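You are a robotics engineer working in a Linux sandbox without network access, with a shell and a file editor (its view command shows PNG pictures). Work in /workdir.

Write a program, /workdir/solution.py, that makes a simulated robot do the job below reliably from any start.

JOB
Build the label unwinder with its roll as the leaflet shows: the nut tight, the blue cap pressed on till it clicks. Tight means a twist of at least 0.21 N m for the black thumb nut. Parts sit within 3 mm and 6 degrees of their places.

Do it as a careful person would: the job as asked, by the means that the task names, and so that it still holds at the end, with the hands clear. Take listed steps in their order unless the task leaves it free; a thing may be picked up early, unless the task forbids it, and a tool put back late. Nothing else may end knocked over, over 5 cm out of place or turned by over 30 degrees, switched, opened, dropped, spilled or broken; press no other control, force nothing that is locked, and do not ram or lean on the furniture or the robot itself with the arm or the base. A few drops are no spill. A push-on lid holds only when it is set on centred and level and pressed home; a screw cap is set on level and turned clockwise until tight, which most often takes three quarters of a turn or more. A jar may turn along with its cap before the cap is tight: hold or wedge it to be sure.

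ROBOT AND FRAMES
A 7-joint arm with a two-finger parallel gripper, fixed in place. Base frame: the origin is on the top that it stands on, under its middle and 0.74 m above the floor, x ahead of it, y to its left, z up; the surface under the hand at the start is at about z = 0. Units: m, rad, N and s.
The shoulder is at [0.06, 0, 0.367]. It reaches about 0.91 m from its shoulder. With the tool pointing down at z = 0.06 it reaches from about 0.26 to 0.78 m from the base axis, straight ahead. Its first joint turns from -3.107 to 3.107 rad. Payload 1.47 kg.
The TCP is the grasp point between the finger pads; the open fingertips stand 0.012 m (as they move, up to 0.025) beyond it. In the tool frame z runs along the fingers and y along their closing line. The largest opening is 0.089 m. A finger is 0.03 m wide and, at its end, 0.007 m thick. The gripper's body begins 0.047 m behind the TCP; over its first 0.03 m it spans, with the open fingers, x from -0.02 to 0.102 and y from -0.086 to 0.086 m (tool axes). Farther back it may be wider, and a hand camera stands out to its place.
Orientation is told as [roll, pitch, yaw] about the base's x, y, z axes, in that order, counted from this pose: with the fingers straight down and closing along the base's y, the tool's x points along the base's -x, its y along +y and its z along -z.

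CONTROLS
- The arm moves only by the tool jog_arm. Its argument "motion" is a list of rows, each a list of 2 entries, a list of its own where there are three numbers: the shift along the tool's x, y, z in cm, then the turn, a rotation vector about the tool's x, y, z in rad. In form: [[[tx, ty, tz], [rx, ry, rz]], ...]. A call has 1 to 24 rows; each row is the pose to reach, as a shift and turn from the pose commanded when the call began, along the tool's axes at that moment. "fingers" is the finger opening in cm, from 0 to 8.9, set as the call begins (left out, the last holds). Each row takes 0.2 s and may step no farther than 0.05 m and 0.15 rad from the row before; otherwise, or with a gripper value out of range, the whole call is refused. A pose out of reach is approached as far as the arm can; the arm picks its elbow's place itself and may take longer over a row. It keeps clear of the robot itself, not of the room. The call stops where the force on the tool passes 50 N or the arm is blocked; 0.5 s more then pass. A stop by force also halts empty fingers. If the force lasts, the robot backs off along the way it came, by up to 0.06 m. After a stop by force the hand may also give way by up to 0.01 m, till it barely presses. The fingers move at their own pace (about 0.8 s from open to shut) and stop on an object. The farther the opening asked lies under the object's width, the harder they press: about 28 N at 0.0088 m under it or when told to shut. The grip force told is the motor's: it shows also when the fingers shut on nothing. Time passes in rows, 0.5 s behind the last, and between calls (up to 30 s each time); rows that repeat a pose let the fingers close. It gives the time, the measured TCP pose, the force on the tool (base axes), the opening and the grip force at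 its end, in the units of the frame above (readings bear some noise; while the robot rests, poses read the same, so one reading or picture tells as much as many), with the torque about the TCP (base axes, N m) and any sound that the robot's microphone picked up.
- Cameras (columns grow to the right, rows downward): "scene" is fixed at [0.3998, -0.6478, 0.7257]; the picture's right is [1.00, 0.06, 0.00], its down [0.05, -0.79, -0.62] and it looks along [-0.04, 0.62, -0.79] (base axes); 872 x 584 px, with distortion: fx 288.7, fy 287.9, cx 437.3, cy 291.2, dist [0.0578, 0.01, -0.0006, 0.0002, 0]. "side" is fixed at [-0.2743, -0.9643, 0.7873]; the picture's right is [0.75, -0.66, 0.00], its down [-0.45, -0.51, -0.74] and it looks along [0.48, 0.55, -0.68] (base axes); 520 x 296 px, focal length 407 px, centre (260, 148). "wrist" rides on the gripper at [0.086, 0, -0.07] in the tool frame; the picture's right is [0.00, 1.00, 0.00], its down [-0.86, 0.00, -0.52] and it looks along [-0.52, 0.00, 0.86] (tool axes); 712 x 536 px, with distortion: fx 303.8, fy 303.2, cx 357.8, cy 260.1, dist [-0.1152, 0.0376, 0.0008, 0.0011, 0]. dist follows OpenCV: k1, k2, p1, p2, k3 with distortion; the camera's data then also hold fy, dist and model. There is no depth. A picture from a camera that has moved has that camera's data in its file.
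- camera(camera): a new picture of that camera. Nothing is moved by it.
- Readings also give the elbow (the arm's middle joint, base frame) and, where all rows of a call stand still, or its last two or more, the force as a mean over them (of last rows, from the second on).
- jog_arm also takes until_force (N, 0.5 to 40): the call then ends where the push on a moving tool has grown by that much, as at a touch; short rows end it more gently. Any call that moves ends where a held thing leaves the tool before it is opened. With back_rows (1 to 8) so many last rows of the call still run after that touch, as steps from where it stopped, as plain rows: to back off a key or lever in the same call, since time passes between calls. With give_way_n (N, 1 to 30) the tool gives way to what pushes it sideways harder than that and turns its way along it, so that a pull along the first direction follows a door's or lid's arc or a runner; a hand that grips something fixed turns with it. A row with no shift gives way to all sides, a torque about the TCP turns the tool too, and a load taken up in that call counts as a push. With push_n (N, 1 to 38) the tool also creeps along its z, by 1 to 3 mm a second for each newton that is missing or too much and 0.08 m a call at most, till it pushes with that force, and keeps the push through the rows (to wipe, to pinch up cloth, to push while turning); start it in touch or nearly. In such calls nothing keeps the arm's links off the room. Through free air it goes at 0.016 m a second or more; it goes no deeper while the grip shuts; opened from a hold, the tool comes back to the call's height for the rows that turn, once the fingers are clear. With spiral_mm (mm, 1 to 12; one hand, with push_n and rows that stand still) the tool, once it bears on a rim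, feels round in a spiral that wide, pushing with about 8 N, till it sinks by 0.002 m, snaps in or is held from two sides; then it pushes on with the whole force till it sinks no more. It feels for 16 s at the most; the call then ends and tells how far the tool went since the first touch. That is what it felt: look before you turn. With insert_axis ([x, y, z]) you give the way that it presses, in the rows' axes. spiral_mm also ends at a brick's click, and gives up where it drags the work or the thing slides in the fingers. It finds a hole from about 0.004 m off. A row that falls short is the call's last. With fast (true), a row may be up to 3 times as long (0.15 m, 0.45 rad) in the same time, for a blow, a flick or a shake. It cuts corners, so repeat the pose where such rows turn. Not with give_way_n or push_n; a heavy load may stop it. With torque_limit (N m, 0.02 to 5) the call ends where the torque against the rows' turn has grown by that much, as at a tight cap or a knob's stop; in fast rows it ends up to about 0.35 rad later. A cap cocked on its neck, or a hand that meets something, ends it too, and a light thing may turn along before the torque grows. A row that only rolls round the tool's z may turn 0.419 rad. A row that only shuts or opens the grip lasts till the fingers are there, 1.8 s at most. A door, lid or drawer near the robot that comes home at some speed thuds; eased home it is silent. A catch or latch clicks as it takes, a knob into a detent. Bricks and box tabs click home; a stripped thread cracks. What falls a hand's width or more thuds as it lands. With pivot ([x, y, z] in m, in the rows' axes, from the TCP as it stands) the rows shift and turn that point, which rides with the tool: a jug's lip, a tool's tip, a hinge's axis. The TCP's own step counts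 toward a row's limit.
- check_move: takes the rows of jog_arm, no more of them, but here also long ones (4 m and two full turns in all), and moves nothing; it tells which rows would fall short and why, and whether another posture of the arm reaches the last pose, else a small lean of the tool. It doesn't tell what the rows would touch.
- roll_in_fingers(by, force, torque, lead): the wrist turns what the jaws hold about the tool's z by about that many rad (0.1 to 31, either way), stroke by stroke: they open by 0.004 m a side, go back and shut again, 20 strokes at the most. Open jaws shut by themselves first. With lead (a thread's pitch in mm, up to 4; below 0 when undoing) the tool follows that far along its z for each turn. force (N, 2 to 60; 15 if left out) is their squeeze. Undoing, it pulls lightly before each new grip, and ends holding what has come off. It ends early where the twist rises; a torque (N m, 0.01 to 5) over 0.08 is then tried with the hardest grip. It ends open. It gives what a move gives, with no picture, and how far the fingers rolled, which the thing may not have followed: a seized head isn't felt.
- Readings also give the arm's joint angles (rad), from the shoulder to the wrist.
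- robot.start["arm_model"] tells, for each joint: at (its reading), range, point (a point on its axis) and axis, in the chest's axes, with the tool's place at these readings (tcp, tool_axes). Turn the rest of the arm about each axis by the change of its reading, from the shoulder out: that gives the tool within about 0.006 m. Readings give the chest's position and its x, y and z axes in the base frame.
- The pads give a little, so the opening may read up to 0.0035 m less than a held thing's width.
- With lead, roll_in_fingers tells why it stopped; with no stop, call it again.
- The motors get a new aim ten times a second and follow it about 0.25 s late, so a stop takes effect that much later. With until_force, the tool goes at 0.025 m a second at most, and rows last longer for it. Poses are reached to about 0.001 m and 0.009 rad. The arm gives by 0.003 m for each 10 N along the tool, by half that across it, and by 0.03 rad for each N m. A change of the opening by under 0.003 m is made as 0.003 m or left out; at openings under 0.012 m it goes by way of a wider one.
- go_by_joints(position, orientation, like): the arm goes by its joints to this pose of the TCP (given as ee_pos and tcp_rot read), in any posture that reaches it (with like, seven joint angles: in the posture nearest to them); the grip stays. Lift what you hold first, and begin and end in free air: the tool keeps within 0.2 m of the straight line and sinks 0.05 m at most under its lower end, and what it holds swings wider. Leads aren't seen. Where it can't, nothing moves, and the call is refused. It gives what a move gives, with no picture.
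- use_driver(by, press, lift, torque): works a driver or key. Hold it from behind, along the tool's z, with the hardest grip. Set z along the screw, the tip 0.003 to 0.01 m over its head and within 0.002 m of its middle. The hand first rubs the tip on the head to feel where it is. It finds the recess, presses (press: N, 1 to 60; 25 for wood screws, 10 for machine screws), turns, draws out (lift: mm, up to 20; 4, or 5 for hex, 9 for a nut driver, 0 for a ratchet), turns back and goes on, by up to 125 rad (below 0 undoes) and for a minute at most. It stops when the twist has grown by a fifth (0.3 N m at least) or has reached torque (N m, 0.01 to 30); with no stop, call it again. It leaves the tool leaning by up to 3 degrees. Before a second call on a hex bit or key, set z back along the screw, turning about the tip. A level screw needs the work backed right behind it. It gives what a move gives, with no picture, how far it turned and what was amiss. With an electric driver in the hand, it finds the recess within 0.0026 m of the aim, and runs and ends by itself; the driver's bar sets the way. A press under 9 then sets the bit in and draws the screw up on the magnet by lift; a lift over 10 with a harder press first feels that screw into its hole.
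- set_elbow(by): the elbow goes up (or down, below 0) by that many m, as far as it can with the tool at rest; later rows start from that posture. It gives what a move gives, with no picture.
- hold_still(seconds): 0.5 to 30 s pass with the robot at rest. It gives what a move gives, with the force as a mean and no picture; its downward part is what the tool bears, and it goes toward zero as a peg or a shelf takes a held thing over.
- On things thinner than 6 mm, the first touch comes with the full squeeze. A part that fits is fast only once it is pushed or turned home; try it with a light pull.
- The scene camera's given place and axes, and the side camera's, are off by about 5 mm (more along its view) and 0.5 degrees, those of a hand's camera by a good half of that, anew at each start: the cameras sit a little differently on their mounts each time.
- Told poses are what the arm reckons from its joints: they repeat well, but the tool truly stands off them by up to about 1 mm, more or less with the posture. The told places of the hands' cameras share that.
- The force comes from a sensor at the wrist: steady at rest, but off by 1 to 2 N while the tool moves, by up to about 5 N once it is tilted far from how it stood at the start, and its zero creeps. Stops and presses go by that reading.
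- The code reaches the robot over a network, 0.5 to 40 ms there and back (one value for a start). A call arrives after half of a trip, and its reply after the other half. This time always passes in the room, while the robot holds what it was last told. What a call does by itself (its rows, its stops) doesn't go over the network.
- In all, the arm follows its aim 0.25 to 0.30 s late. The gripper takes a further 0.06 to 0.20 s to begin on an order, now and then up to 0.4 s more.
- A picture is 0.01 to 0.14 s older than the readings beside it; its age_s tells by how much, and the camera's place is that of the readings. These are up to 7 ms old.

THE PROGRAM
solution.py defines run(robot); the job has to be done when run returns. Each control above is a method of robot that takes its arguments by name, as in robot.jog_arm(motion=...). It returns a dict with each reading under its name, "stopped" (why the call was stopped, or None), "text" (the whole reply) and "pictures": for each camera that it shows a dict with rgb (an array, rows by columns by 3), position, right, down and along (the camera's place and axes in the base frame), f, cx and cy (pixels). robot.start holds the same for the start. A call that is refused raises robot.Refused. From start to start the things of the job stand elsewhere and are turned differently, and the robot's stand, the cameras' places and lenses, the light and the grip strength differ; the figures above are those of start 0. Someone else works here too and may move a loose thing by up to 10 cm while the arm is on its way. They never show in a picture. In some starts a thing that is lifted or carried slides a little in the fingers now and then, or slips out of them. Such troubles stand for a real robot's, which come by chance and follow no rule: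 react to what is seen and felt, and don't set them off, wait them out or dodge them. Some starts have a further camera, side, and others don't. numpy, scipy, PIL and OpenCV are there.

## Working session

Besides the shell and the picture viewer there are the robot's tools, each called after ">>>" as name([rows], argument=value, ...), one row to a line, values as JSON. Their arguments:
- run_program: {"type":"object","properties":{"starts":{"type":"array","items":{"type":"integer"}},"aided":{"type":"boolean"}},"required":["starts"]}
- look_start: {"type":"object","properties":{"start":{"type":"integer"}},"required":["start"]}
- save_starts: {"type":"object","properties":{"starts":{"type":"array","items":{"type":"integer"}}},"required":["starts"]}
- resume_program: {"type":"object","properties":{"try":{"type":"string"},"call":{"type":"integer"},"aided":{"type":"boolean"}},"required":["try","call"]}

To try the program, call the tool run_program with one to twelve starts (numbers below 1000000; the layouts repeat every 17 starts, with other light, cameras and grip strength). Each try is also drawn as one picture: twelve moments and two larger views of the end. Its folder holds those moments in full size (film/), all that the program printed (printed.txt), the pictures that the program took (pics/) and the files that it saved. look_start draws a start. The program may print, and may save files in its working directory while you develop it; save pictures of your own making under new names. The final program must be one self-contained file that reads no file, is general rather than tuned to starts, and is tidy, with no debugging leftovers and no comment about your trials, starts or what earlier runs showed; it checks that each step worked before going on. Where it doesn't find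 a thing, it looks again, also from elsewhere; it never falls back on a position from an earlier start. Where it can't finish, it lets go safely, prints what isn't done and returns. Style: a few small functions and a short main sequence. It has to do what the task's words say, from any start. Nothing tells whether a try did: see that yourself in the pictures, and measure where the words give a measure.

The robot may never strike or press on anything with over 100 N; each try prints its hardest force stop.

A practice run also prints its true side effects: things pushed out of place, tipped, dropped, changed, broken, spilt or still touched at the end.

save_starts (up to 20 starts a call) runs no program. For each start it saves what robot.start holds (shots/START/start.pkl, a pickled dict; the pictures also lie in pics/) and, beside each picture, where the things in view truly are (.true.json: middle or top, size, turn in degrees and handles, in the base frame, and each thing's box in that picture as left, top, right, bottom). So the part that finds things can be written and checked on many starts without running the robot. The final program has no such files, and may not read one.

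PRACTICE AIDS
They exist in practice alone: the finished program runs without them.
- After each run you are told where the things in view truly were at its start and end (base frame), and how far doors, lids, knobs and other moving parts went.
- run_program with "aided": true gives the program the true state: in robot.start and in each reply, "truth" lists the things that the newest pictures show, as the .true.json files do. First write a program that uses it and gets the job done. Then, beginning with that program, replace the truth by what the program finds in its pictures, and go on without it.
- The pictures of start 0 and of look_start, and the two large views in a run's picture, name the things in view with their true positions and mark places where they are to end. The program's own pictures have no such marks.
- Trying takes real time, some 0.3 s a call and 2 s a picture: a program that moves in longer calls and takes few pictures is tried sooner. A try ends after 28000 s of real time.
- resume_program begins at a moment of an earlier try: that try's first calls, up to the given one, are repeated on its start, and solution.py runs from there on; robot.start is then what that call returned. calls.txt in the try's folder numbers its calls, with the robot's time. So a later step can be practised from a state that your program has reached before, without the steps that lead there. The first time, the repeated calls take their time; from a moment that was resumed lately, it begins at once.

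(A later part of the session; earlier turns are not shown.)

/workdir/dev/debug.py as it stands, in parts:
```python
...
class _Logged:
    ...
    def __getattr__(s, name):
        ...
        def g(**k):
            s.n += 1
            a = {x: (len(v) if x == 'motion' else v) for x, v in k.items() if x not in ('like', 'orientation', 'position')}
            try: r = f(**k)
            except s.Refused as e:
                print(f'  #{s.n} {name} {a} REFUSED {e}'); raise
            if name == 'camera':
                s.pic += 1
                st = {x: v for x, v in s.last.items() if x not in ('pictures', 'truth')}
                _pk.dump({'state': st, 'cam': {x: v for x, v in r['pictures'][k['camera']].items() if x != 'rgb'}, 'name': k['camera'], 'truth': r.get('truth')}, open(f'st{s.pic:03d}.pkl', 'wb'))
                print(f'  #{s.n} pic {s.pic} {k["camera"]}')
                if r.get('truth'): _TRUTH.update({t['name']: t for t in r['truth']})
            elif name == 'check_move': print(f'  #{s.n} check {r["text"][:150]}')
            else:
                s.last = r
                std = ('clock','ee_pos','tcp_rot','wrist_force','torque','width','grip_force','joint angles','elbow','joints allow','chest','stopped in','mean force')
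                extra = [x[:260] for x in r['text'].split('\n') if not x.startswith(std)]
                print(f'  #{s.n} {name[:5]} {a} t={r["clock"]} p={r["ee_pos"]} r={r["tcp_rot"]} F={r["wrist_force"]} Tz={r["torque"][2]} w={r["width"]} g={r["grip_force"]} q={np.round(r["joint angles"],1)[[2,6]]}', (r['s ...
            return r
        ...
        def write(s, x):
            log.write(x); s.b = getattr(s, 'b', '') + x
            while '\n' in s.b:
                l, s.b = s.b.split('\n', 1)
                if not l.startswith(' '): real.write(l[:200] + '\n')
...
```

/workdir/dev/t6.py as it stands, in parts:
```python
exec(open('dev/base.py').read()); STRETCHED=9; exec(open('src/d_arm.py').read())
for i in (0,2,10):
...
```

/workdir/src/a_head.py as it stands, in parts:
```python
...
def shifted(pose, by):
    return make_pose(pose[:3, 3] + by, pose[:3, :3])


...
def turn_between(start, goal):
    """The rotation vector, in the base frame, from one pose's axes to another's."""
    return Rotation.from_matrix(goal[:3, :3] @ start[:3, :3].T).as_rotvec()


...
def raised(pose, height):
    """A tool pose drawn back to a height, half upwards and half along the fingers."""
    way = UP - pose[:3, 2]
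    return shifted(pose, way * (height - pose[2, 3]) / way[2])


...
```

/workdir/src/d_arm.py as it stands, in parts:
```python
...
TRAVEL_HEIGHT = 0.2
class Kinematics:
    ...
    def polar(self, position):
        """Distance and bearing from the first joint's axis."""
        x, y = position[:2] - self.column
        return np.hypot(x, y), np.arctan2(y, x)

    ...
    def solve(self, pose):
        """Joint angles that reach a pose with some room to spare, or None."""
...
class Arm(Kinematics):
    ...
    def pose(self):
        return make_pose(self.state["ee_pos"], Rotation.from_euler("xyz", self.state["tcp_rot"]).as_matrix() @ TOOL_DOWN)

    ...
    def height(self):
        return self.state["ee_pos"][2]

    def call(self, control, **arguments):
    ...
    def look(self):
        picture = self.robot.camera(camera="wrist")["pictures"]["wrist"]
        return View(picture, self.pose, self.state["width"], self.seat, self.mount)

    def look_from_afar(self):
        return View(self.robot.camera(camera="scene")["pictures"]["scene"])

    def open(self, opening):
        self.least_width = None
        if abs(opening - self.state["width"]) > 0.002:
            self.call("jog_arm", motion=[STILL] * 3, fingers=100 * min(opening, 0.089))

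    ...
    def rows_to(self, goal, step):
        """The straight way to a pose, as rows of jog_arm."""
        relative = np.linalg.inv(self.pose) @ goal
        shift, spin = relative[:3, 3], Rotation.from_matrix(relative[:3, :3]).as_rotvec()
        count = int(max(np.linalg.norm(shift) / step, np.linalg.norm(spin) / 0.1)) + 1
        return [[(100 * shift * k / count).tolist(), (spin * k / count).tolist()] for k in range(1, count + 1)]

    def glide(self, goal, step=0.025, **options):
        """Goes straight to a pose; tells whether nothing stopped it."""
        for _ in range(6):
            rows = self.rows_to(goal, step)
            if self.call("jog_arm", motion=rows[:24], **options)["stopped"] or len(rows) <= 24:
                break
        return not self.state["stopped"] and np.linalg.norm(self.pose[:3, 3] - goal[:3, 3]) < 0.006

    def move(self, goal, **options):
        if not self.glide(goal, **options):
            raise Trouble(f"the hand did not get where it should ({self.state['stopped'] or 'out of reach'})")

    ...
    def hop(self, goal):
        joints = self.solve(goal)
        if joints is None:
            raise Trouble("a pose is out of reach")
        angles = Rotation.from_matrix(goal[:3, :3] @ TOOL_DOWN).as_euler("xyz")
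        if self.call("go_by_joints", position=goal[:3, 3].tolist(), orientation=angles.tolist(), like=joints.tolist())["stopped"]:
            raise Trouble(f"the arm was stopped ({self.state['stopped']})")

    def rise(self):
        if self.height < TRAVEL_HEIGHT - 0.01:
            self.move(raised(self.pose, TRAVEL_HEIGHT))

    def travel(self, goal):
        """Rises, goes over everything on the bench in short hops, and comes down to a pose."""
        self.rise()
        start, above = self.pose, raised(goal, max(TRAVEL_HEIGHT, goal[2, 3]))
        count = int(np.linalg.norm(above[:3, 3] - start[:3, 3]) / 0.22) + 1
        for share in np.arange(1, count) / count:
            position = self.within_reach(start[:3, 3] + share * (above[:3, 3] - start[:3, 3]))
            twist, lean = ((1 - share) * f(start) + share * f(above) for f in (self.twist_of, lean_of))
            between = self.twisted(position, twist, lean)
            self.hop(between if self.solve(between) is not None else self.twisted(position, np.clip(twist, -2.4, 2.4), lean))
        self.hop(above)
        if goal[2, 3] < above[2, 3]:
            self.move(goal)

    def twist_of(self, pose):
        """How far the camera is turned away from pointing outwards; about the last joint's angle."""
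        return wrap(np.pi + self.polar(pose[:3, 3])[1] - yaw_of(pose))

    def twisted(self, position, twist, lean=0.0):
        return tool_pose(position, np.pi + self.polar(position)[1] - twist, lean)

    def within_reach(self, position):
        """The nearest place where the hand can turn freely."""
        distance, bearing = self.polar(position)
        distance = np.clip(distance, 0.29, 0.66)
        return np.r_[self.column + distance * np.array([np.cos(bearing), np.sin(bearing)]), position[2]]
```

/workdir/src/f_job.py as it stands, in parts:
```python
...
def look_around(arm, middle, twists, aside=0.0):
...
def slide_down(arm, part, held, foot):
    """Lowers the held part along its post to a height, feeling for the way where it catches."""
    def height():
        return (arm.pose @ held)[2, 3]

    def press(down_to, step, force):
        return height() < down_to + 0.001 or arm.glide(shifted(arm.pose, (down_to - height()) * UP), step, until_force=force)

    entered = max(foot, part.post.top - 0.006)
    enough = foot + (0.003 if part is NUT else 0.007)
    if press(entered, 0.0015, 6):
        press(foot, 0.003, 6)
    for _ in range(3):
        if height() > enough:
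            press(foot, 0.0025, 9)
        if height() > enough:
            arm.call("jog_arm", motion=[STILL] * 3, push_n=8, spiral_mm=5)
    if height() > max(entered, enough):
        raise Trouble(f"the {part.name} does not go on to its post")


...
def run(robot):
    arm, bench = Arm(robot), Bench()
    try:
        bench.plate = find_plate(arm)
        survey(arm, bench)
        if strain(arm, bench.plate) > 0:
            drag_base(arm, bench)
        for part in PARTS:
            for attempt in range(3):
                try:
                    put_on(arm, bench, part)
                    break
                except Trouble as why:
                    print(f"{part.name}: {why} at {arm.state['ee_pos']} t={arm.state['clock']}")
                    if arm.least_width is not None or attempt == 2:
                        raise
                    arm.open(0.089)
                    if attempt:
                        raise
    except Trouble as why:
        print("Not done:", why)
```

```bash
cd /workdir; grep -h "spiral" runs/012*/log.txt | sed -E "s/.*t=[0-9.]+ p=//; s/r=\[[^]]*\]//; s/q=\[[^]]*\]//; s/Tz=.* g=[0-9.]+//" | cut -c1-330 | head -50
```

```text
[0.1291, -0.6484, 0.0632]  F=[0.9, -8.7, 4.5]    ['the tool went since the first touch: [-0.0005, 0.0055, -0.0001]']
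[0.2704, -0.2202, 0.0632]  F=[0.2, -0.1, 0.5]   stopped in row 3: the force on the tool passed its limit at 50 N (the readings are from af ['the tool went since the first touch: [-0.0011, 0.0006, -0.0518]', 'stops so far: 1, the hardest at 50 N']
[0.2697, -0.2197, 0.1143]  F=[0.4, -0.1, 0.5]   stopped in row 3: it sank and bears again, or is held from two sides; the commanded pose i ['the tool went since the first touch: [-0.0017, 0.0011, -0.0214]', 'stops so far: 1, the hardest at 50 N']
[0.2791, -0.3112, 0.0989]  F=[-0.7, -0.7, -0.3]   stopped in row 3: it sank and bears again, or is held from two sides; the commanded pose i ['the tool went since the first touch: [0.0003, 0.0, -0.005]', 'heard: snap']
[0.2222, -0.3857, 0.064]  F=[-0.5, 0.0, 0.7]   stopped in row 3: it sank and bears again, or is held from two sides; the commanded pose i ['the tool went since the first touch: [-0.0001, 0.0005, -0.0625]']
[0.1153, -0.3607, 0.0993]  F=[-0.5, 0.7, 0.8]   stopped in row 3: it sank and bears again, or is held from two sides; the commanded pose i ['the tool went since the first touch: [-0.0004, -0.0002, -0.0048]', 'heard: snap']
[0.4351, 0.1751, 0.0627]  F=[0.0, -0.1, 0.6]   stopped in row 3: it sank and bears again, or is held from two sides; the commanded pose i ['the tool went since the first touch: [-0.0022, 0.0003, -0.0736]']
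[0.4352, 0.1752, 0.0639]  F=[-0.5, -0.5, 0.5]   stopped in row 3: it sank and bears again, or is held from two sides; the commanded pose i ['the tool went since the first touch: [0.0003, 0.001, -0.0625]']
[0.4359, 0.1758, 0.1003]  F=[-0.4, -0.5, 0.8]   stopped in row 3: it sank and bears again, or is held from two sides; the commanded pose i ['the tool went since the first touch: [0.0002, 0.001, -0.0267]']
[0.4367, 0.1752, 0.1143]  F=[-6.9, 5.9, 9.8]    ['the tool went since the first touch: [-0.0001, -0.0007, -0.0001]']
[0.1464, -0.2935, 0.0633]  F=[0.5, 0.4, 0.8]   stopped in row 3: it sank and bears again, or is held from two sides; the commanded pose i ['the tool went since the first touch: [-0.0009, -0.0001, 0.0]']
[0.2403, -0.2359, 0.0986]  F=[0.0, 1.7, 2.0]   stopped in row 3: it sank and bears again, or is held from two sides; the commanded pose i ['the tool went since the first touch: [0.0005, 0.0, -0.006]', 'heard: snap']
[0.2661, -0.4259, 0.0625]  F=[0.1, 0.2, 1.0]   stopped in row 3: it sank and bears again, or is held from two sides; the commanded pose i ['the tool went since the first touch: [-0.0012, 0.0001, -0.0532]']
[0.2654, -0.4264, 0.064]  F=[-0.8, 0.2, 0.2]   stopped in row 3: it sank and bears again, or is held from two sides; the commanded pose i ['the tool went since the first touch: [-0.0006, -0.001, -0.0625]']
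[0.2684, -0.4258, 0.1293]  F=[-0.9, 0.1, 1.2]   stopped in row 3: it sank and bears again, or is held from two sides; the commanded pose i ['the tool went since the first touch: [-0.0007, 0.0, -0.0053]']
[0.2679, -0.4254, 0.1282]  F=[-0.3, -0.6, 0.9]   stopped in row 3: it sank and bears again, or is held from two sides; the commanded pose i ['the tool went since the first touch: [-0.0006, 0.0005, -0.001]']
[0.267, -0.4247, 0.1266]  F=[0.2, -0.5, 0.4]   stopped in row 3: it sank and bears again, or is held from two sides; the commanded pose i ['the tool went since the first touch: [-0.0009, 0.0008, -0.0015]']
[0.2892, -0.5334, 0.0997]  F=[0.0, -0.4, -0.4]   stopped in row 3: it sank and bears again, or is held from two sides; the commanded pose i ['the tool went since the first touch: [-0.0003, 0.0002, -0.0038]', 'heard: snap']
```

```bash
cd /workdir; python3 - <<'E'
import re
p='src/d_arm.py'; s=open(p).read()
old=s[s.index("    def glide("):s.index("    def move(")]
new='''    def glide(self, goal, step=0.025, **options):
        """Goes straight to a pose; tells whether nothing stopped it."""
        for _ in range(6):
            rows = self.rows_to(goal, step)
            if self.call("jog_arm", motion=rows[:24], **options)["stopped"]:
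                return False
            if len(rows) <= 24 and np.linalg.norm(self.pose[:3, 3] - goal[:3, 3]) < 0.005:
                return True
        return False

'''
s=s.replace(old,new)
old=s[s.index("    def travel("):s.index("    def twist_of(")]
new='''    def travel(self, goal):
        """Rises, goes over everything on the bench in short hops, and comes down to a pose."""
        self.rise()
        above = raised(goal, max(TRAVEL_HEIGHT, goal[2, 3]))
        if np.linalg.norm(turn_between(self.pose, above)) > 0.3 or np.linalg.norm((self.pose - above)[:3, 3]) > 0.1:
            start, end = self.off_column(self.pose), self.off_column(above)
            if start is not None:
                self.move(start)
            self.hop_along(self.pose, above if end is None else end)
        if np.linalg.norm((self.pose - above)[:3, 3]) > 0.005:
            self.move(above)
        if goal[2, 3] < above[2, 3]:
            self.move(goal)

    def off_column(self, pose):
        """For a pose too near the robot for the hand to swing round: one farther out."""
        wrist = pose[:3, 3] - 0.15 * pose[:3, 2]
        return shifted(pose, self.within_reach(wrist) - wrist) if self.polar(wrist)[0] < 0.28 else None

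    def hop_along(self, start, end):
        count = int(np.linalg.norm(end[:3, 3] - start[:3, 3]) / 0.22) + 1
        for share in np.arange(1, count) / count:
            position = self.within_reach(start[:3, 3] + share * (end[:3, 3] - start[:3, 3]))
            twist, lean = ((1 - share) * f(start) + share * f(end) for f in (self.twist_of, lean_of))
            between = self.twisted(position, twist, lean)
            self.hop(between if self.solve(between) is not None else self.twisted(position, np.clip(twist, -2.4, 2.4), lean))
        self.hop(end)

'''
s=s.replace(old,new); open(p,'w').write(s)
p='src/f_job.py'; s=open(p).read()
s=s.replace('push_n=8, spiral_mm=5)','push_n=5, spiral_mm=2 if height() < entered else 4)')
old=s[s.index("                    print(f\"{part.name}: {why}"):s.index("    except Trouble as why:\n        print(\"Not done")]
new='''                    print(f"{part.name}: {why} at {arm.state['ee_pos']} t={arm.state['clock']}")
                    if "hold nothing" in str(why):
                        here = arm.pose[:3, 3]
                        arm.open(0.089)
                        arm.look()
                        look_around(arm, np.r_[here[:2], 0.22], np.sign(arm.twist_of(arm.pose)) * np.array([2.0, 0, -2.0]), 0.05)
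                        arm.look_from_afar()
                        raise
                    if arm.least_width is not None or attempt == 2:
                        raise
                    arm.open(0.089)
                    if attempt:
                        raise
'''
s=s.replace(old,new); open(p,'w').write(s)
p='dev/debug.py'; s=open(p).read()
s=s.replace("print(f'  #{s.n} {name} {a} REFUSED {e}')","print(f'  #{s.n} {name} {a} {k.get(\"position\")} {k.get(\"orientation\")} REFUSED {e}')")
s=s.replace("'stopped in','mean force')","'stopped in','mean force','stops so far')")
open(p,'w').write(s)
E
./mk
```

```text
1120 solution.py
```

>>> run_program(starts=[11,12,13,14,15,16,17,18,19,20,21,4], aided=true)

```text
start 11: the program ran to its end; ended at 46 s after 34 calls; force stops 0; side effects: none; picture: runs/013_start11/film.png
truly, at the start (base frame, m): unwinder base middle [0.211, -0.357, 0.055], turned -18.0 degrees; green bush middle [0.396, -0.1, 0.006], turned -166.0 degrees; grey platter middle [0.251, -0.176, 0.014], turned 138.0 degrees; narrow label roll middle [0.09, -0.65, 0.02], turned -92.0 degrees; orange flange middle [0.419, -0.342, 0.013], turned -62.0 degrees; red brake ring middle [0.27, -0.546, 0.005], turned 157.0 degrees; guide spool middle [0.338, -0.574, 0.026], turned 140.0 degrees; black thumb nut middle [0.273, -0.488, 0.015], turned -48.0 degrees; blue end cap middle [0.25, -0.605, 0.009], turned -145.0 degrees; unwinder leaflet middle [0.615, -0.359, 0.133], turned -90.0 degrees
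truly, at the end (base frame, m): unwinder base middle [0.211, -0.357, 0.055], turned -18.0 degrees; green bush middle [0.359, -0.163, 0.006], turned -122.0 degrees; grey platter middle [0.251, -0.176, 0.014], turned 138.0 degrees; narrow label roll middle [0.09, -0.65, 0.02], turned -92.0 degrees; orange flange middle [0.419, -0.342, 0.013], turned -62.0 degrees; red brake ring middle [0.27, -0.546, 0.005], turned 157.0 degrees; guide spool middle [0.338, -0.574, 0.026], turned 140.0 degrees; black thumb nut middle [0.273, -0.488, 0.015], turned -48.0 degrees; blue end cap middle [0.25, -0.605, 0.009], turned -145.0 degrees; green bottle middle [0.27, -0.01, 0.044], turned 35.0 degrees; unwinder leaflet middle [0.615, -0.359, 0.133], turned -90.0 degrees; pink bottle middle [0.2, -0.01, 0.044], turned -40.0 degrees; purple bottle middle [0.34, 0.06, 0.044], turned 85.0 degrees; orange bottle middle [0.27, 0.06, 0.044], turned 10.0 degrees; green bottle middle [0.2, 0.06, 0.044], turned -65.0 degrees; pink bottle middle [0.34, 0.13, 0.044], turned 60.0 degrees
green bush: the fingers hold nothing at [0.3285, -0.1895, 0.2006] t=35.5
Not done: the fingers hold nothing

start 12: the program ran to its end; ended at 447 s after 191 calls; force stops 0; side effects: none; picture: runs/013_start12/film.png
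truly, at the start (base frame, m): unwinder base middle [0.26, 0.3, 0.055], turned -90.0 degrees; green bush middle [0.137, 0.277, 0.006], turned -61.0 degrees; grey platter middle [0.254, 0.508, 0.014], turned 169.0 degrees; narrow label roll middle [0.123, 0.35, 0.02], turned -148.0 degrees; orange flange middle [0.417, 0.216, 0.013], turned -113.0 degrees; red brake ring middle [0.427, 0.096, 0.005], turned 172.0 degrees; guide spool middle [0.325, 0.144, 0.026], turned 41.0 degrees; black thumb nut middle [0.228, 0.148, 0.015], turned -148.0 degrees; blue end cap middle [0.424, 0.376, 0.009], turned -149.0 degrees; pink bottle middle [0.2, 0.64, 0.044], turned -40.0 degrees; green bottle middle [0.27, 0.64, 0.044], turned 35.0 degrees; green bottle middle [0.2, 0.71, 0.044], turned -65.0 degrees
truly, at the end (base frame, m): unwinder base middle [0.26, 0.3, 0.055], turned -90.0 degrees; green bush middle [0.259, 0.335, 0.02], turned -147.0 degrees; grey platter middle [0.26, 0.335, 0.04], turned 125.0 degrees; narrow label roll middle [0.26, 0.335, 0.05], turned 137.0 degrees; orange flange middle [0.26, 0.335, 0.075], turned -171.0 degrees; red brake ring middle [0.26, 0.335, 0.093], turned -160.0 degrees; guide spool middle [0.26, 0.225, 0.048], turned 10.0 degrees; black thumb nut middle [0.26, 0.335, 0.112], turned 177.0 degrees; blue end cap middle [0.26, 0.225, 0.084], turned 128.0 degrees; unwinder leaflet middle [0.595, 0.344, 0.133], turned -89.0 degrees; green bottle middle [0.27, 0.64, 0.044], turned 35.0 degrees
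The nut bears a twist of 0.33 N m.

start 13: the program ran to its end; ended at 170 s after 112 calls; force stops 0; side effects: none; picture: runs/013_start13/film.png
truly, at the start (base frame, m): unwinder base middle [0.489, 0.102, 0.055], turned -134.0 degrees; green bush middle [0.351, 0.116, 0.006], turned 19.0 degrees; grey platter middle [0.706, 0.158, 0.014], turned 75.0 degrees; narrow label roll middle [0.237, 0.18, 0.02], turned -77.0 degrees; orange flange middle [0.592, -0.004, 0.013], turned 176.0 degrees; red brake ring middle [0.256, 0.021, 0.005], turned 153.0 degrees; guide spool middle [0.443, 0.207, 0.026], turned 124.0 degrees; black thumb nut middle [0.407, -0.113, 0.015], turned -165.0 degrees; blue end cap middle [0.356, 0.011, 0.009], turned 138.0 degrees; pink bottle middle [0.665, 0.382, 0.044], turned -85.0 degrees; unwinder leaflet middle [0.696, -0.152, 0.133], turned -137.0 degrees; green bottle middle [0.714, 0.332, 0.044], turned -10.0 degrees
truly, at the end (base frame, m): unwinder base middle [0.489, 0.102, 0.055], turned -134.0 degrees; green bush middle [0.513, 0.127, 0.02], turned -4.0 degrees; grey platter middle [0.514, 0.127, 0.04], turned 21.0 degrees; narrow label roll middle [0.237, 0.18, 0.02], turned -77.0 degrees; orange flange middle [0.592, -0.004, 0.013], turned 176.0 degrees; red brake ring middle [0.256, 0.021, 0.005], turned 153.0 degrees; guide spool middle [0.443, 0.207, 0.026], turned 124.0 degrees; black thumb nut middle [0.407, -0.113, 0.015], turned -165.0 degrees; blue end cap middle [0.356, 0.011, 0.009], turned 138.0 degrees; green bottle middle [0.714, 0.332, 0.044], turned -10.0 degrees; pink bottle middle [0.665, 0.382, 0.044], turned -85.0 degrees; unwinder leaflet middle [0.696, -0.152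, 0.133], turned -137.0 degrees; orange bottle middle [0.764, 0.382, 0.044], turned -35.0 degrees; purple bottle middle [0.813, 0.332, 0.044], turned 40.0 degrees; green bottle middle [0.714, 0.431, 0.044], turned -110.0 degrees
label roll: the hand finds no room at the label roll at [0.5116, 0.1283, 0.1981] t=165.8
label roll: the hand finds no room at the label roll at [0.5116, 0.1283, 0.1985] t=170.1
Not done: the hand finds no room at the label roll

start 14: the program ran to its end; ended at 137 s after 96 calls; force stops 0; side effects: none; picture: runs/013_start14/film.png
truly, at the start (base frame, m): unwinder base middle [0.4, 0.24, 0.055], turned 180.0 degrees; green bush middle [0.513, 0.046, 0.006], turned -39.0 degrees; grey platter middle [0.599, 0.179, 0.014], turned 130.0 degrees; narrow label roll middle [0.209, 0.277, 0.02], turned 160.0 degrees; orange flange middle [0.442, 0.404, 0.013], turned -49.0 degrees; red brake ring middle [0.428, 0.128, 0.005], turned 69.0 degrees; guide spool middle [0.352, 0.365, 0.026], turned -68.0 degrees; black thumb nut middle [0.389, 0.071, 0.015], turned -51.0 degrees; blue end cap middle [0.327, 0.081, 0.009], turned 52.0 degrees
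truly, at the end (base frame, m): unwinder base middle [0.4, 0.24, 0.055], turned -180.0 degrees; green bush middle [0.435, 0.24, 0.02], turned -59.0 degrees; grey platter middle [0.435, 0.24, 0.04], turned -163.0 degrees; narrow label roll middle [0.435, 0.241, 0.05], turned -177.0 degrees; orange flange middle [0.422, 0.429, 0.013], turned -71.0 degrees; red brake ring middle [0.428, 0.128, 0.005], turned 69.0 degrees; guide spool middle [0.352, 0.365, 0.026], turned -68.0 degrees; black thumb nut middle [0.389, 0.071, 0.015], turned -51.0 degrees; blue end cap middle [0.327, 0.081, 0.009], turned 52.0 degrees; pink bottle middle [0.74, 0.3, 0.044], turned -130.0 degrees; green bottle middle [0.74, 0.23, 0.044], turned -55.0 degrees
orange flange: the fingers hold nothing at [0.4411, 0.4037, 0.147] t=124.8
Not done: the fingers hold nothing

start 15: the program ran to its end; ended at 471 s after 216 calls; force stops 0; side effects: none; picture: runs/013_start15/film.png
truly, at the start (base frame, m): unwinder base middle [0.153, 0.422, 0.055], turned 73.0 degrees; green bush middle [0.184, 0.588, 0.006], turned 180.0 degrees; grey platter middle [0.374, 0.599, 0.014], turned 62.0 degrees; narrow label roll middle [0.276, 0.15, 0.02], turned -75.0 degrees; orange flange middle [0.297, 0.454, 0.013], turned -88.0 degrees; red brake ring middle [0.433, 0.242, 0.005], turned -160.0 degrees; guide spool middle [0.369, 0.378, 0.026], turned -95.0 degrees; black thumb nut middle [0.198, 0.101, 0.015], turned 73.0 degrees; blue end cap middle [0.408, 0.309, 0.009], turned -109.0 degrees
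truly, at the end (base frame, m): unwinder base middle [0.153, 0.422, 0.055], turned 73.0 degrees; green bush middle [0.144, 0.388, 0.02], turned -104.0 degrees; grey platter middle [0.143, 0.389, 0.04], turned 146.0 degrees; narrow label roll middle [0.143, 0.389, 0.05], turned 36.0 degrees; orange flange middle [0.143, 0.388, 0.075], turned -3.0 degrees; red brake ring middle [0.143, 0.389, 0.093], turned -99.0 degrees; guide spool middle [0.175, 0.494, 0.048], turned 17.0 degrees; black thumb nut middle [0.143, 0.389, 0.112], turned 177.0 degrees; blue end cap middle [0.175, 0.494, 0.084], turned -25.0 degrees; pink bottle middle [0.2, 0.74, 0.044], turned -40.0 degrees; green bottle middle [0.27, 0.74, 0.044], turned 35.0 degrees; green bottle middle [0.2, 0.81, 0.044], turned -65.0 degrees; orange bottle middle [0.27, 0.81, 0.044], turned 10.0 degrees; purple bottle middle [0.34, 0.81, 0.044], turned 85.0 degrees; unwinder leaflet middle [0.59, 0.362, 0.133], turned -85.0 degrees; pink bottle middle [0.34, 0.88, 0.044], turned 60.0 degrees
The nut bears a twist of 0.33 N m.

start 16: the program ran to its end; ended at 499 s after 222 calls; force stops 0; side effects: none; picture: runs/013_start16/film.png
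truly, at the start (base frame, m): unwinder base middle [0.187, -0.487, 0.055], turned -38.0 degrees; green bush middle [0.178, -0.262, 0.006], turned -120.0 degrees; grey platter middle [0.419, -0.252, 0.014], turned -73.0 degrees; narrow label roll middle [0.185, -0.697, 0.02], turned -116.0 degrees; orange flange middle [0.372, -0.38, 0.013], turned 15.0 degrees; red brake ring middle [0.424, -0.489, 0.005], turned 9.0 degrees; guide spool middle [0.218, -0.774, 0.026], turned 154.0 degrees; black thumb nut middle [0.353, -0.5, 0.015], turned -28.0 degrees; blue end cap middle [0.352, -0.648, 0.009], turned -151.0 degrees
truly, at the end (base frame, m): unwinder base middle [0.187, -0.487, 0.055], turned -38.0 degrees; green bush middle [0.159, -0.466, 0.02], turned 179.0 degrees; grey platter middle [0.159, -0.466, 0.04], turned -134.0 degrees; narrow label roll middle [0.16, -0.466, 0.05], turned -166.0 degrees; orange flange middle [0.159, -0.466, 0.075], turned -64.0 degrees; red brake ring middle [0.159, -0.466, 0.093], turned -32.0 degrees; guide spool middle [0.245, -0.533, 0.048], turned 109.0 degrees; black thumb nut middle [0.159, -0.466, 0.112], turned -135.0 degrees; blue end cap middle [0.246, -0.534, 0.084], turned 153.0 degrees; unwinder leaflet middle [0.604, -0.464, 0.133], turned -89.0 degrees; green bottle middle [0.27, -0.16, 0.044], turned 35.0 degrees; pink bottle middle [0.2, -0.16, 0.044], turned -40.0 degrees
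The nut bears a twist of 0.42 N m.

start 17: the program ran to its end; ended at 192 s after 118 calls; force stops 0; side effects: none; picture: runs/013_start17/film.png
truly, at the start (base frame, m): unwinder base middle [0.26, -0.45, 0.055], turned -90.0 degrees; green bush middle [0.429, -0.527, 0.006], turned -171.0 degrees; grey platter middle [0.256, -0.212, 0.014], turned 70.0 degrees; narrow label roll middle [0.354, -0.608, 0.02], turned -87.0 degrees; orange flange middle [0.094, -0.392, 0.013], turned -77.0 degrees; red brake ring middle [0.448, -0.693, 0.005], turned 156.0 degrees; guide spool middle [0.158, -0.675, 0.026], turned -83.0 degrees; black thumb nut middle [0.402, -0.366, 0.015], turned 85.0 degrees; blue end cap middle [0.404, -0.421, 0.009], turned 110.0 degrees; unwinder leaflet middle [0.582, -0.374, 0.133], turned -88.0 degrees; green bottle middle [0.27, -0.11, 0.044], turned 35.0 degrees; pink bottle middle [0.2, -0.11, 0.044], turned -40.0 degrees; orange bottle middle [0.27, -0.04, 0.044], turned 10.0 degrees; green bottle middle [0.2, -0.04, 0.044], turned -65.0 degrees
truly, at the end (base frame, m): unwinder base middle [0.26, -0.45, 0.055], turned -90.0 degrees; green bush middle [0.26, -0.415, 0.02], turned -31.0 degrees; grey platter middle [0.261, -0.415, 0.04], turned 107.0 degrees; narrow label roll middle [0.261, -0.415, 0.05], turned -38.0 degrees; orange flange middle [0.26, -0.415, 0.075], turned -5.0 degrees; red brake ring middle [0.116, -0.602, 0.005], turned -132.0 degrees; guide spool middle [0.158, -0.675, 0.026], turned -83.0 degrees; black thumb nut middle [0.402, -0.366, 0.015], turned 85.0 degrees; blue end cap middle [0.404, -0.421, 0.009], turned 110.0 degrees
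red brake ring: the fingers hold nothing at [0.1132, -0.5688, 0.0557] t=178.1
Not done: the fingers hold nothing

start 18: the program ran to its end; ended at 563 s after 239 calls; force stops 0; side effects: none; picture: runs/013_start18/film.png
truly, at the start (base frame, m): unwinder base middle [0.18, -0.744, 0.055], turned 123.0 degrees; green bush middle [0.403, -0.564, 0.006], turned -29.0 degrees; grey platter middle [0.204, -0.25, 0.014], turned 92.0 degrees; narrow label roll middle [0.294, -0.548, 0.02], turned -88.0 degrees; orange flange middle [0.382, -0.333, 0.013], turned -8.0 degrees; red brake ring middle [0.437, -0.451, 0.005], turned -74.0 degrees; guide spool middle [0.228, -0.456, 0.026], turned 12.0 degrees; black thumb nut middle [0.286, -0.436, 0.015], turned -51.0 degrees; blue end cap middle [0.179, -0.512, 0.009], turned 105.0 degrees; pink bottle middle [0.2, -0.16, 0.044], turned -40.0 degrees; green bottle middle [0.27, -0.16, 0.044], turned 35.0 degrees; green bottle middle [0.2, -0.09, 0.044], turned -65.0 degrees; orange bottle middle [0.27, -0.09, 0.044], turned 10.0 degrees; purple bottle middle [0.34, -0.09, 0.044], turned 85.0 degrees; orange bottle middle [0.2, -0.02, 0.044], turned -90.0 degrees; purple bottle middle [0.27, -0.02, 0.044], turned -15.0 degrees
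truly, at the end (base frame, m): unwinder base middle [0.116, -0.631, 0.055], turned 122.0 degrees; green bush middle [0.134, -0.661, 0.02], turned -107.0 degrees; grey platter middle [0.134, -0.662, 0.04], turned 16.0 degrees; narrow label roll middle [0.134, -0.661, 0.05], turned -157.0 degrees; orange flange middle [0.134, -0.662, 0.075], turned -97.0 degrees; red brake ring middle [0.134, -0.661, 0.093], turned -58.0 degrees; guide spool middle [0.076, -0.567, 0.048], turned -59.0 degrees; black thumb nut middle [0.134, -0.661, 0.112], turned 158.0 degrees; blue end cap middle [0.076, -0.568, 0.084], turned 42.0 degrees
The nut bears a twist of 0.33 N m.

start 19: the program ran to its end; ended at 455 s after 204 calls; force stops 0; side effects: none; picture: runs/013_start19/film.png
truly, at the start (base frame, m): unwinder base middle [0.482, 0.081, 0.055], turned 35.0 degrees; green bush middle [0.583, 0.269, 0.006], turned 126.0 degrees; grey platter middle [0.682, 0.156, 0.014], turned -119.0 degrees; narrow label roll middle [0.328, -0.02, 0.02], turned 45.0 degrees; orange flange middle [0.547, -0.061, 0.013], turned 131.0 degrees; red brake ring middle [0.299, 0.221, 0.005], turned 10.0 degrees; guide spool middle [0.376, -0.093, 0.026], turned -97.0 degrees; black thumb nut middle [0.415, -0.179, 0.015], turned -167.0 degrees; blue end cap middle [0.353, 0.132, 0.009], turned 178.0 degrees; unwinder leaflet middle [0.701, -0.134, 0.133], turned -135.0 degrees
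truly, at the end (base frame, m): unwinder base middle [0.482, 0.081, 0.055], turned 35.0 degrees; green bush middle [0.454, 0.061, 0.02], turned 91.0 degrees; grey platter middle [0.453, 0.061, 0.04], turned -176.0 degrees; narrow label roll middle [0.453, 0.061, 0.05], turned 6.0 degrees; orange flange middle [0.453, 0.061, 0.075], turned -25.0 degrees; red brake ring middle [0.453, 0.062, 0.093], turned -76.0 degrees; guide spool middle [0.543, 0.124, 0.048], turned -135.0 degrees; black thumb nut middle [0.453, 0.061, 0.112], turned -166.0 degrees; blue end cap middle [0.543, 0.124, 0.084], turned 100.0 degrees; green bottle middle [0.714, 0.332, 0.044], turned -10.0 degrees; unwinder leaflet middle [0.701, -0.134, 0.133], turned -135.0 degrees; pink bottle middle [0.665, 0.382, 0.044], turned -85.0 degrees; orange bottle middle [0.764, 0.382, 0.044], turned -35.0 degrees; purple bottle middle [0.813, 0.332, 0.044], turned 40.0 degrees; green bottle middle [0.714, 0.431, 0.044], turned -110.0 degrees; purple bottle middle [0.813, 0.431, 0.044], turned -60.0 degrees
The nut bears a twist of 0.34 N m.

start 20: the program ran to its end; ended at 48 s after 34 calls; force stops 0; side effects: none; picture: runs/013_start20/film.png
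truly, at the start (base frame, m): unwinder base middle [0.4, 0.14, 0.055], turned 180.0 degrees; green bush middle [0.58, 0.19, 0.006], turned 44.0 degrees; grey platter middle [0.588, 0.044, 0.014], turned 9.0 degrees; narrow label roll middle [0.163, 0.102, 0.02], turned -6.0 degrees; orange flange middle [0.433, 0.297, 0.013], turned 13.0 degrees; red brake ring middle [0.254, 0.096, 0.005], turned -88.0 degrees; guide spool middle [0.281, 0.303, 0.026], turned -11.0 degrees; black thumb nut middle [0.239, -0.031, 0.015], turned -66.0 degrees; blue end cap middle [0.326, 0.243, 0.009], turned -175.0 degrees; unwinder leaflet middle [0.391, -0.197, 0.133], turned -180.0 degrees; green bottle middle [0.74, 0.13, 0.044], turned -55.0 degrees; pink bottle middle [0.74, 0.2, 0.044], turned -130.0 degrees; purple bottle middle [0.81, 0.06, 0.044], turned -5.0 degrees; orange bottle middle [0.81, 0.13, 0.044], turned -80.0 degrees
truly, at the end (base frame, m): unwinder base middle [0.4, 0.14, 0.055], turned 180.0 degrees; green bush middle [0.668, 0.159, 0.006], turned 47.0 degrees; grey platter middle [0.588, 0.044, 0.014], turned 9.0 degrees; narrow label roll middle [0.163, 0.102, 0.02], turned -6.0 degrees; orange flange middle [0.433, 0.297, 0.013], turned 13.0 degrees; red brake ring middle [0.254, 0.096, 0.005], turned -88.0 degrees; guide spool middle [0.281, 0.303, 0.026], turned -11.0 degrees; black thumb nut middle [0.239, -0.031, 0.015], turned -66.0 degrees; blue end cap middle [0.326, 0.243, 0.009], turned -175.0 degrees; pink bottle middle [0.74, 0.2, 0.044], turned -130.0 degrees; green bottle middle [0.74, 0.13, 0.044], turned -55.0 degrees; green bottle middle [0.81, 0.2, 0.044], turned -155.0 degrees; orange bottle middle [0.81, 0.13, 0.044], turned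 -80.0 degrees; purple bottle middle [0.81, 0.06, 0.044], turned -5.0 degrees; orange bottle middle [0.88, 0.2, 0.044], turned 180.0 degrees; purple bottle middle [0.88, 0.13, 0.044], turned -105.0 degrees
green bush: the fingers hold nothing at [0.5893, 0.1868, 0.0267] t=34.2
Not done: the fingers hold nothing

start 21: the program ran to its end; ended at 613 s after 292 calls; force stops 0; side effects: none; picture: runs/013_start21/film.png
truly, at the start (base frame, m): unwinder base middle [0.267, -0.254, 0.055], turned -94.0 degrees; green bush middle [0.243, -0.072, 0.006], turned -93.0 degrees; grey platter middle [0.387, -0.059, 0.014], turned -25.0 degrees; narrow label roll middle [0.483, -0.466, 0.02], turned 89.0 degrees; orange flange middle [0.408, -0.242, 0.013], turned -122.0 degrees; red brake ring middle [0.11, -0.449, 0.005], turned 37.0 degrees; guide spool middle [0.283, -0.498, 0.026], turned -68.0 degrees; black thumb nut middle [0.097, -0.245, 0.015], turned 165.0 degrees; blue end cap middle [0.157, -0.281, 0.009], turned 113.0 degrees; unwinder leaflet middle [0.6, -0.204, 0.133], turned -87.0 degrees
truly, at the end (base frame, m): unwinder base middle [0.267, -0.254, 0.055], turned -94.0 degrees; green bush middle [0.27, -0.219, 0.02], turned -90.0 degrees; grey platter middle [0.27, -0.219, 0.04], turned 6.0 degrees; narrow label roll middle [0.27, -0.219, 0.05], turned 176.0 degrees; orange flange middle [0.27, -0.22, 0.075], turned -42.0 degrees; red brake ring middle [0.27, -0.219, 0.093], turned 117.0 degrees; guide spool middle [0.407, -0.639, 0.013], turned 109.0 degrees; black thumb nut middle [0.27, -0.219, 0.112], turned -142.0 degrees; blue end cap middle [0.157, -0.281, 0.009], turned 113.0 degrees; pink bottle middle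 [0.34, 0.18, 0.044], turned 60.0 degrees; tote lid middle [0.405, 0.37, 0.014], turned -90.0 degrees; purple bottle middle [0.27, 0.18, 0.044], turned -15.0 degrees; purple bottle middle [0.34, 0.11, 0.044], turned 85.0 degrees; tote leaflet middle [0.599, 0.37, 0.133], turned -90.0 degrees; courier tote middle [0.26, 0.37, 0.049], turned -90.0 degrees; orange bottle middle [0.27, 0.11, 0.044], turned 10.0 degrees
The nut bears a twist of 0.31 N m.
guide spool: the guide spool is not on its post at [0.2664, -0.327, 0.1977] t=506.2
guide spool: the guide spool is not where it was seen at [0.4123, 0.267, 0.1995] t=610.9
Not done: the guide spool is not where it was seen

start 4: the program ran to its end; ended at 473 s after 216 calls; force stops 0; side effects: none; picture: runs/013_start4/film.png
truly, at the start (base frame, m): unwinder base middle [0.267, -0.254, 0.055], turned -94.0 degrees; green bush middle [0.243, -0.072, 0.006], turned -93.0 degrees; grey platter middle [0.387, -0.059, 0.014], turned -25.0 degrees; narrow label roll middle [0.483, -0.466, 0.02], turned 89.0 degrees; orange flange middle [0.408, -0.242, 0.013], turned -122.0 degrees; red brake ring middle [0.11, -0.449, 0.005], turned 37.0 degrees; guide spool middle [0.283, -0.498, 0.026], turned -68.0 degrees; black thumb nut middle [0.097, -0.245, 0.015], turned 165.0 degrees; blue end cap middle [0.157, -0.281, 0.009], turned 113.0 degrees
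truly, at the end (base frame, m): unwinder base middle [0.267, -0.254, 0.055], turned -94.0 degrees; green bush middle [0.27, -0.219, 0.02], turned -93.0 degrees; grey platter middle [0.27, -0.219, 0.04], turned 5.0 degrees; narrow label roll middle [0.27, -0.219, 0.05], turned 174.0 degrees; orange flange middle [0.27, -0.22, 0.075], turned -91.0 degrees; red brake ring middle [0.27, -0.219, 0.093], turned 109.0 degrees; guide spool middle [0.262, -0.329, 0.048], turned -10.0 degrees; black thumb nut middle [0.27, -0.219, 0.112], turned -145.0 degrees; blue end cap middle [0.262, -0.329, 0.084], turned -165.0 degrees; unwinder leaflet middle [0.6, -0.204, 0.133], turned -87.0 degrees; green bottle middle [0.27, 0.04, 0.044], turned 35.0 degrees; pink bottle middle [0.2, 0.04, 0.044], turned -40.0 degrees
The nut bears a twist of 0.38 N m.
```

```bash
cd /workdir; n=$(grep -B12 "guide spool is not on its post" runs/013_start21/log.txt | grep "#" | head -1 | awk '{print substr($1,2)}'); W=190 ./lg 013_start21 $((n-24)) $((n+1)); echo; W=190 ./lg 013_start17 98 108
```

```text
 spot_plate 0.89 [ 267.8 -251. 0. ] yaw 88.0 
 #1 go_by {} t=2.6 p=[0.293,-0.2862,0.3218] r=[-0.002,0.0,0.0] F=[0.0,-0.1,0.2] w=0.0887 g=0.1 

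 #98 pic 24 wrist
 spot_part red brake ring 0.89 [ 0.447 -0.694] 
 fit red brake ring [ 447.6 -694.7 0. ] yaw 0.0 d=[ 1. -0.8 0. ] q=1.00 
 #99 {m: 6} t=165.1 p=[0.4427,-0.6868,0.0606] r=[0.0,0.504,2.079] F=[0.4,-0.1,-0.1] w=0.0456 g=0.2 
 #100 pic 25 wrist
 spot_part red brake ring 0.84 [ 0.447 -0.696] 
 fit red brake ring [ 447.4 -694.4 0. ] yaw 0.0 d=[0.9 1.3 0. ] q=0.86 
 #101 {m: 1} t=165.9 p=[0.4421,-0.6854,0.0605] r=[0.0,0.506,2.079] F=[0.2,-0.2,-0.1] w=0.0456 g=0.3 
 #102 {m: 7,until_force: 8} t=167.9 p=[0.4463,-0.6918,0.0315] r=[-0.001,0.494,2.079] F=[0.5,-0.3,0.1] w=0.0456 g=0.1 
 #103 {m: 4,fingers: 2.3} t=169.7 p=[0.4463,-0.6918,0.031] r=[-0.001,0.494,2.079] F=[0.3,0.0,0.0] w=0.0279 g=15.6 
 #104 {m: 2} t=170.6 p=[0.4461,-0.6913,0.0427] r=[-0.002,0.492,2.079] F=[0.3,-0.3,-0.2] w=0.0279 g=15.6 
 #105 {m: 7} t=172.8 p=[0.4273,-0.6565,0.2003] r=[-0.002,0.492,2.079] F=[0.3,0.0,-0.1] w=0.0279 g=15.1 
 #106 go_by {} t=174.2 p=[0.2685,-0.5941,0.2] r=[-0.004,0.496,1.909] F=[0.0,0.0,-0.4] w=0.0279 g=14.6 
 #107 go_by {} t=176.2 p=[0.1107,-0.5327,0.1998] r=[-0.002,0.49,1.663] F=[0.6,-0.5,-0.3] w=0.0279 g=15.1 
 #108 {m: 6} t=178.1 p=[0.1132,-0.5688,0.0557] r=[-0.002,0.499,1.663] F=[0.4,-0.3,-0.2] w=0.0224 g=0.0 stopped in row 6: the held thing left the tool; the commanded pose is now the measured 
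red brake ring: the fingers hold nothing at [0.1132,-0.5688,0.0557] t=178.1
```

```bash
cd /workdir; grep -n "is not on its post" runs/013_start21/log.txt; L=$(grep -n "is not on its post" runs/013_start21/log.txt | head -1 | cut -d: -f1); n=$(head -n $L runs/013_start21/log.txt | grep "^  #" | tail -1 | awk '{print substr($1,2)}'); W=200 ./lg 013_start21 $((n-22)) $n | grep -v "fit guide"
```

```text
336:guide spool: the guide spool is not on its post at [0.2664, -0.327, 0.1977] t=506.2
 #191 pic 37 wrist
 spot_part guide spool 0.76 [ 0.283 -0.498] 
 #192 {m: 4} t=431.6 p=[0.2836,-0.4981,0.1017] r=[0.0,-0.002,1.993] F=[-0.1,-0.1,0.3] w=0.0423 g=0.1 
 #193 pic 38 wrist
 spot_part guide spool 0.68 [ 0.282 -0.497] 
 #194 {m: 9,until_force: 8} t=434.1 p=[0.2837,-0.4992,0.0609] r=[0.0,0.005,1.993] F=[0.0,0.3,-0.2] w=0.0423 g=0.1 
 #195 {m: 4,fingers: 1.6} t=435.9 p=[0.2838,-0.499,0.0618] r=[0.0,0.005,1.993] F=[-0.1,0.3,0.4] w=0.0257 g=23.5 
 #196 {m: 3} t=437.0 p=[0.2837,-0.499,0.0732] r=[0.0,0.005,1.993] F=[-0.1,0.2,-0.2] w=0.0257 g=23.7 
 #197 {m: 6} t=438.8 p=[0.2835,-0.4985,0.1999] r=[0.0,0.003,1.993] F=[-0.1,0.2,-0.3] w=0.0257 g=23.5 
 #198 go_by {} t=440.6 p=[0.2625,-0.3294,0.2003] r=[0.002,0.004,3.017] F=[-0.1,0.0,0.0] w=0.0257 g=23.5 
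 #199 {m: 2} t=441.5 p=[0.2632,-0.3297,0.1687] r=[0.002,0.003,3.025] F=[-0.2,0.2,0.3] w=0.0257 g=22.9 
 #200 pic 39 wrist
 fit plate [ 267.9 -253.6 0. ] yaw -95.7 d=[0.1 1. 0. ] q=0.91 
 #201 {m: 1} t=442.4 p=[0.2602,-0.3289,0.1655] r=[-0.003,0.012,3.024] F=[-0.3,0.1,-0.1] w=0.0257 g=23.1 
 #202 {m: 1} t=443.1 p=[0.2615,-0.3282,0.1641] r=[0.002,0.004,3.025] F=[-0.3,0.0,0.0] w=0.0257 g=23.0 
 #203 {m: 1} t=443.9 p=[0.2604,-0.3289,0.1654] r=[0.002,0.004,3.025] F=[-0.3,0.1,0.0] w=0.0257 g=23.5 
 #204 {m: 17,until_force: 6} t=447.6 p=[0.2606,-0.3282,0.1468] r=[0.002,0.004,3.025] F=[-0.4,-0.1,0.4] w=0.0257 g=23.0 stopped in row 16: the force on the tool changed by as much as was asked; the com
 #205 {m: 24,until_force: 9} t=448.9 p=[0.2616,-0.329,0.1464] r=[-0.001,0.002,3.026] F=[-0.6,0.2,0.9] w=0.0257 g=22.9 stopped in row 4: the force on the tool changed by as much as was asked; the comma
 #206 {m: 3,push_n: 5,spiral_mm: 4} t=466.1 p=[0.2646,-0.3252,0.1421] r=[0.0,0.004,3.026] F=[-1.5,-0.1,5.0] w=0.0248 g=27.4 [the tool went since the first touch: [0.0037,0.0036,-0.0042]]
 #207 {m: 24,until_force: 9} t=467.3 p=[0.265,-0.3249,0.1412] r=[-0.005,0.003,3.026] F=[-0.6,0.3,0.5] w=0.0248 g=27.0 stopped in row 4: the force on the tool changed by as much as was asked; the comma
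 #208 {m: 3,push_n: 5,spiral_mm: 4} t=484.5 p=[0.2664,-0.3249,0.1385] r=[0.0,0.004,3.021] F=[0.5,2.3,6.0] w=0.0248 g=27.0 [the tool went since the first touch: [0.0007,0.0006,-0.0027]]
 #209 {m: 23,until_force: 9} t=485.9 p=[0.2679,-0.3269,0.1375] r=[0.005,0.007,3.03] F=[-0.3,0.1,0.3] w=0.0248 g=27.2 stopped in row 4: the force on the tool changed by as much as was asked; the comman
 #210 {m: 3,push_n: 5,spiral_mm: 2} t=503.0 p=[0.268,-0.3274,0.135] r=[0.004,0.014,3.007] F=[1.5,2.4,5.3] w=0.0245 g=26.2 [the tool went since the first touch: [-0.0004,-0.0004,-0.0024]]
 #211 {m: 3,fingers: 4.1999} t=505.0 p=[0.2679,-0.3272,0.1351] r=[0.005,0.01,3.005] F=[0.0,0.3,-0.1] w=0.0417 g=0.1 
 #212 {m: 3} t=506.2 p=[0.2664,-0.327,0.1977] r=[0.005,0.01,3.028] F=[-0.4,0.2,0.2] w=0.0417 g=0.0 
 #213 pic 40 wrist
 fit plate [ 268.5 -254. 0. ] yaw -95.4 d=[ 0.7 -0.4 0. ] q=0.93 
 guide spool foot at None seat 0.022
guide spool: the guide spool is not on its post at [0.2664,-0.327,0.1977] t=506.2
```

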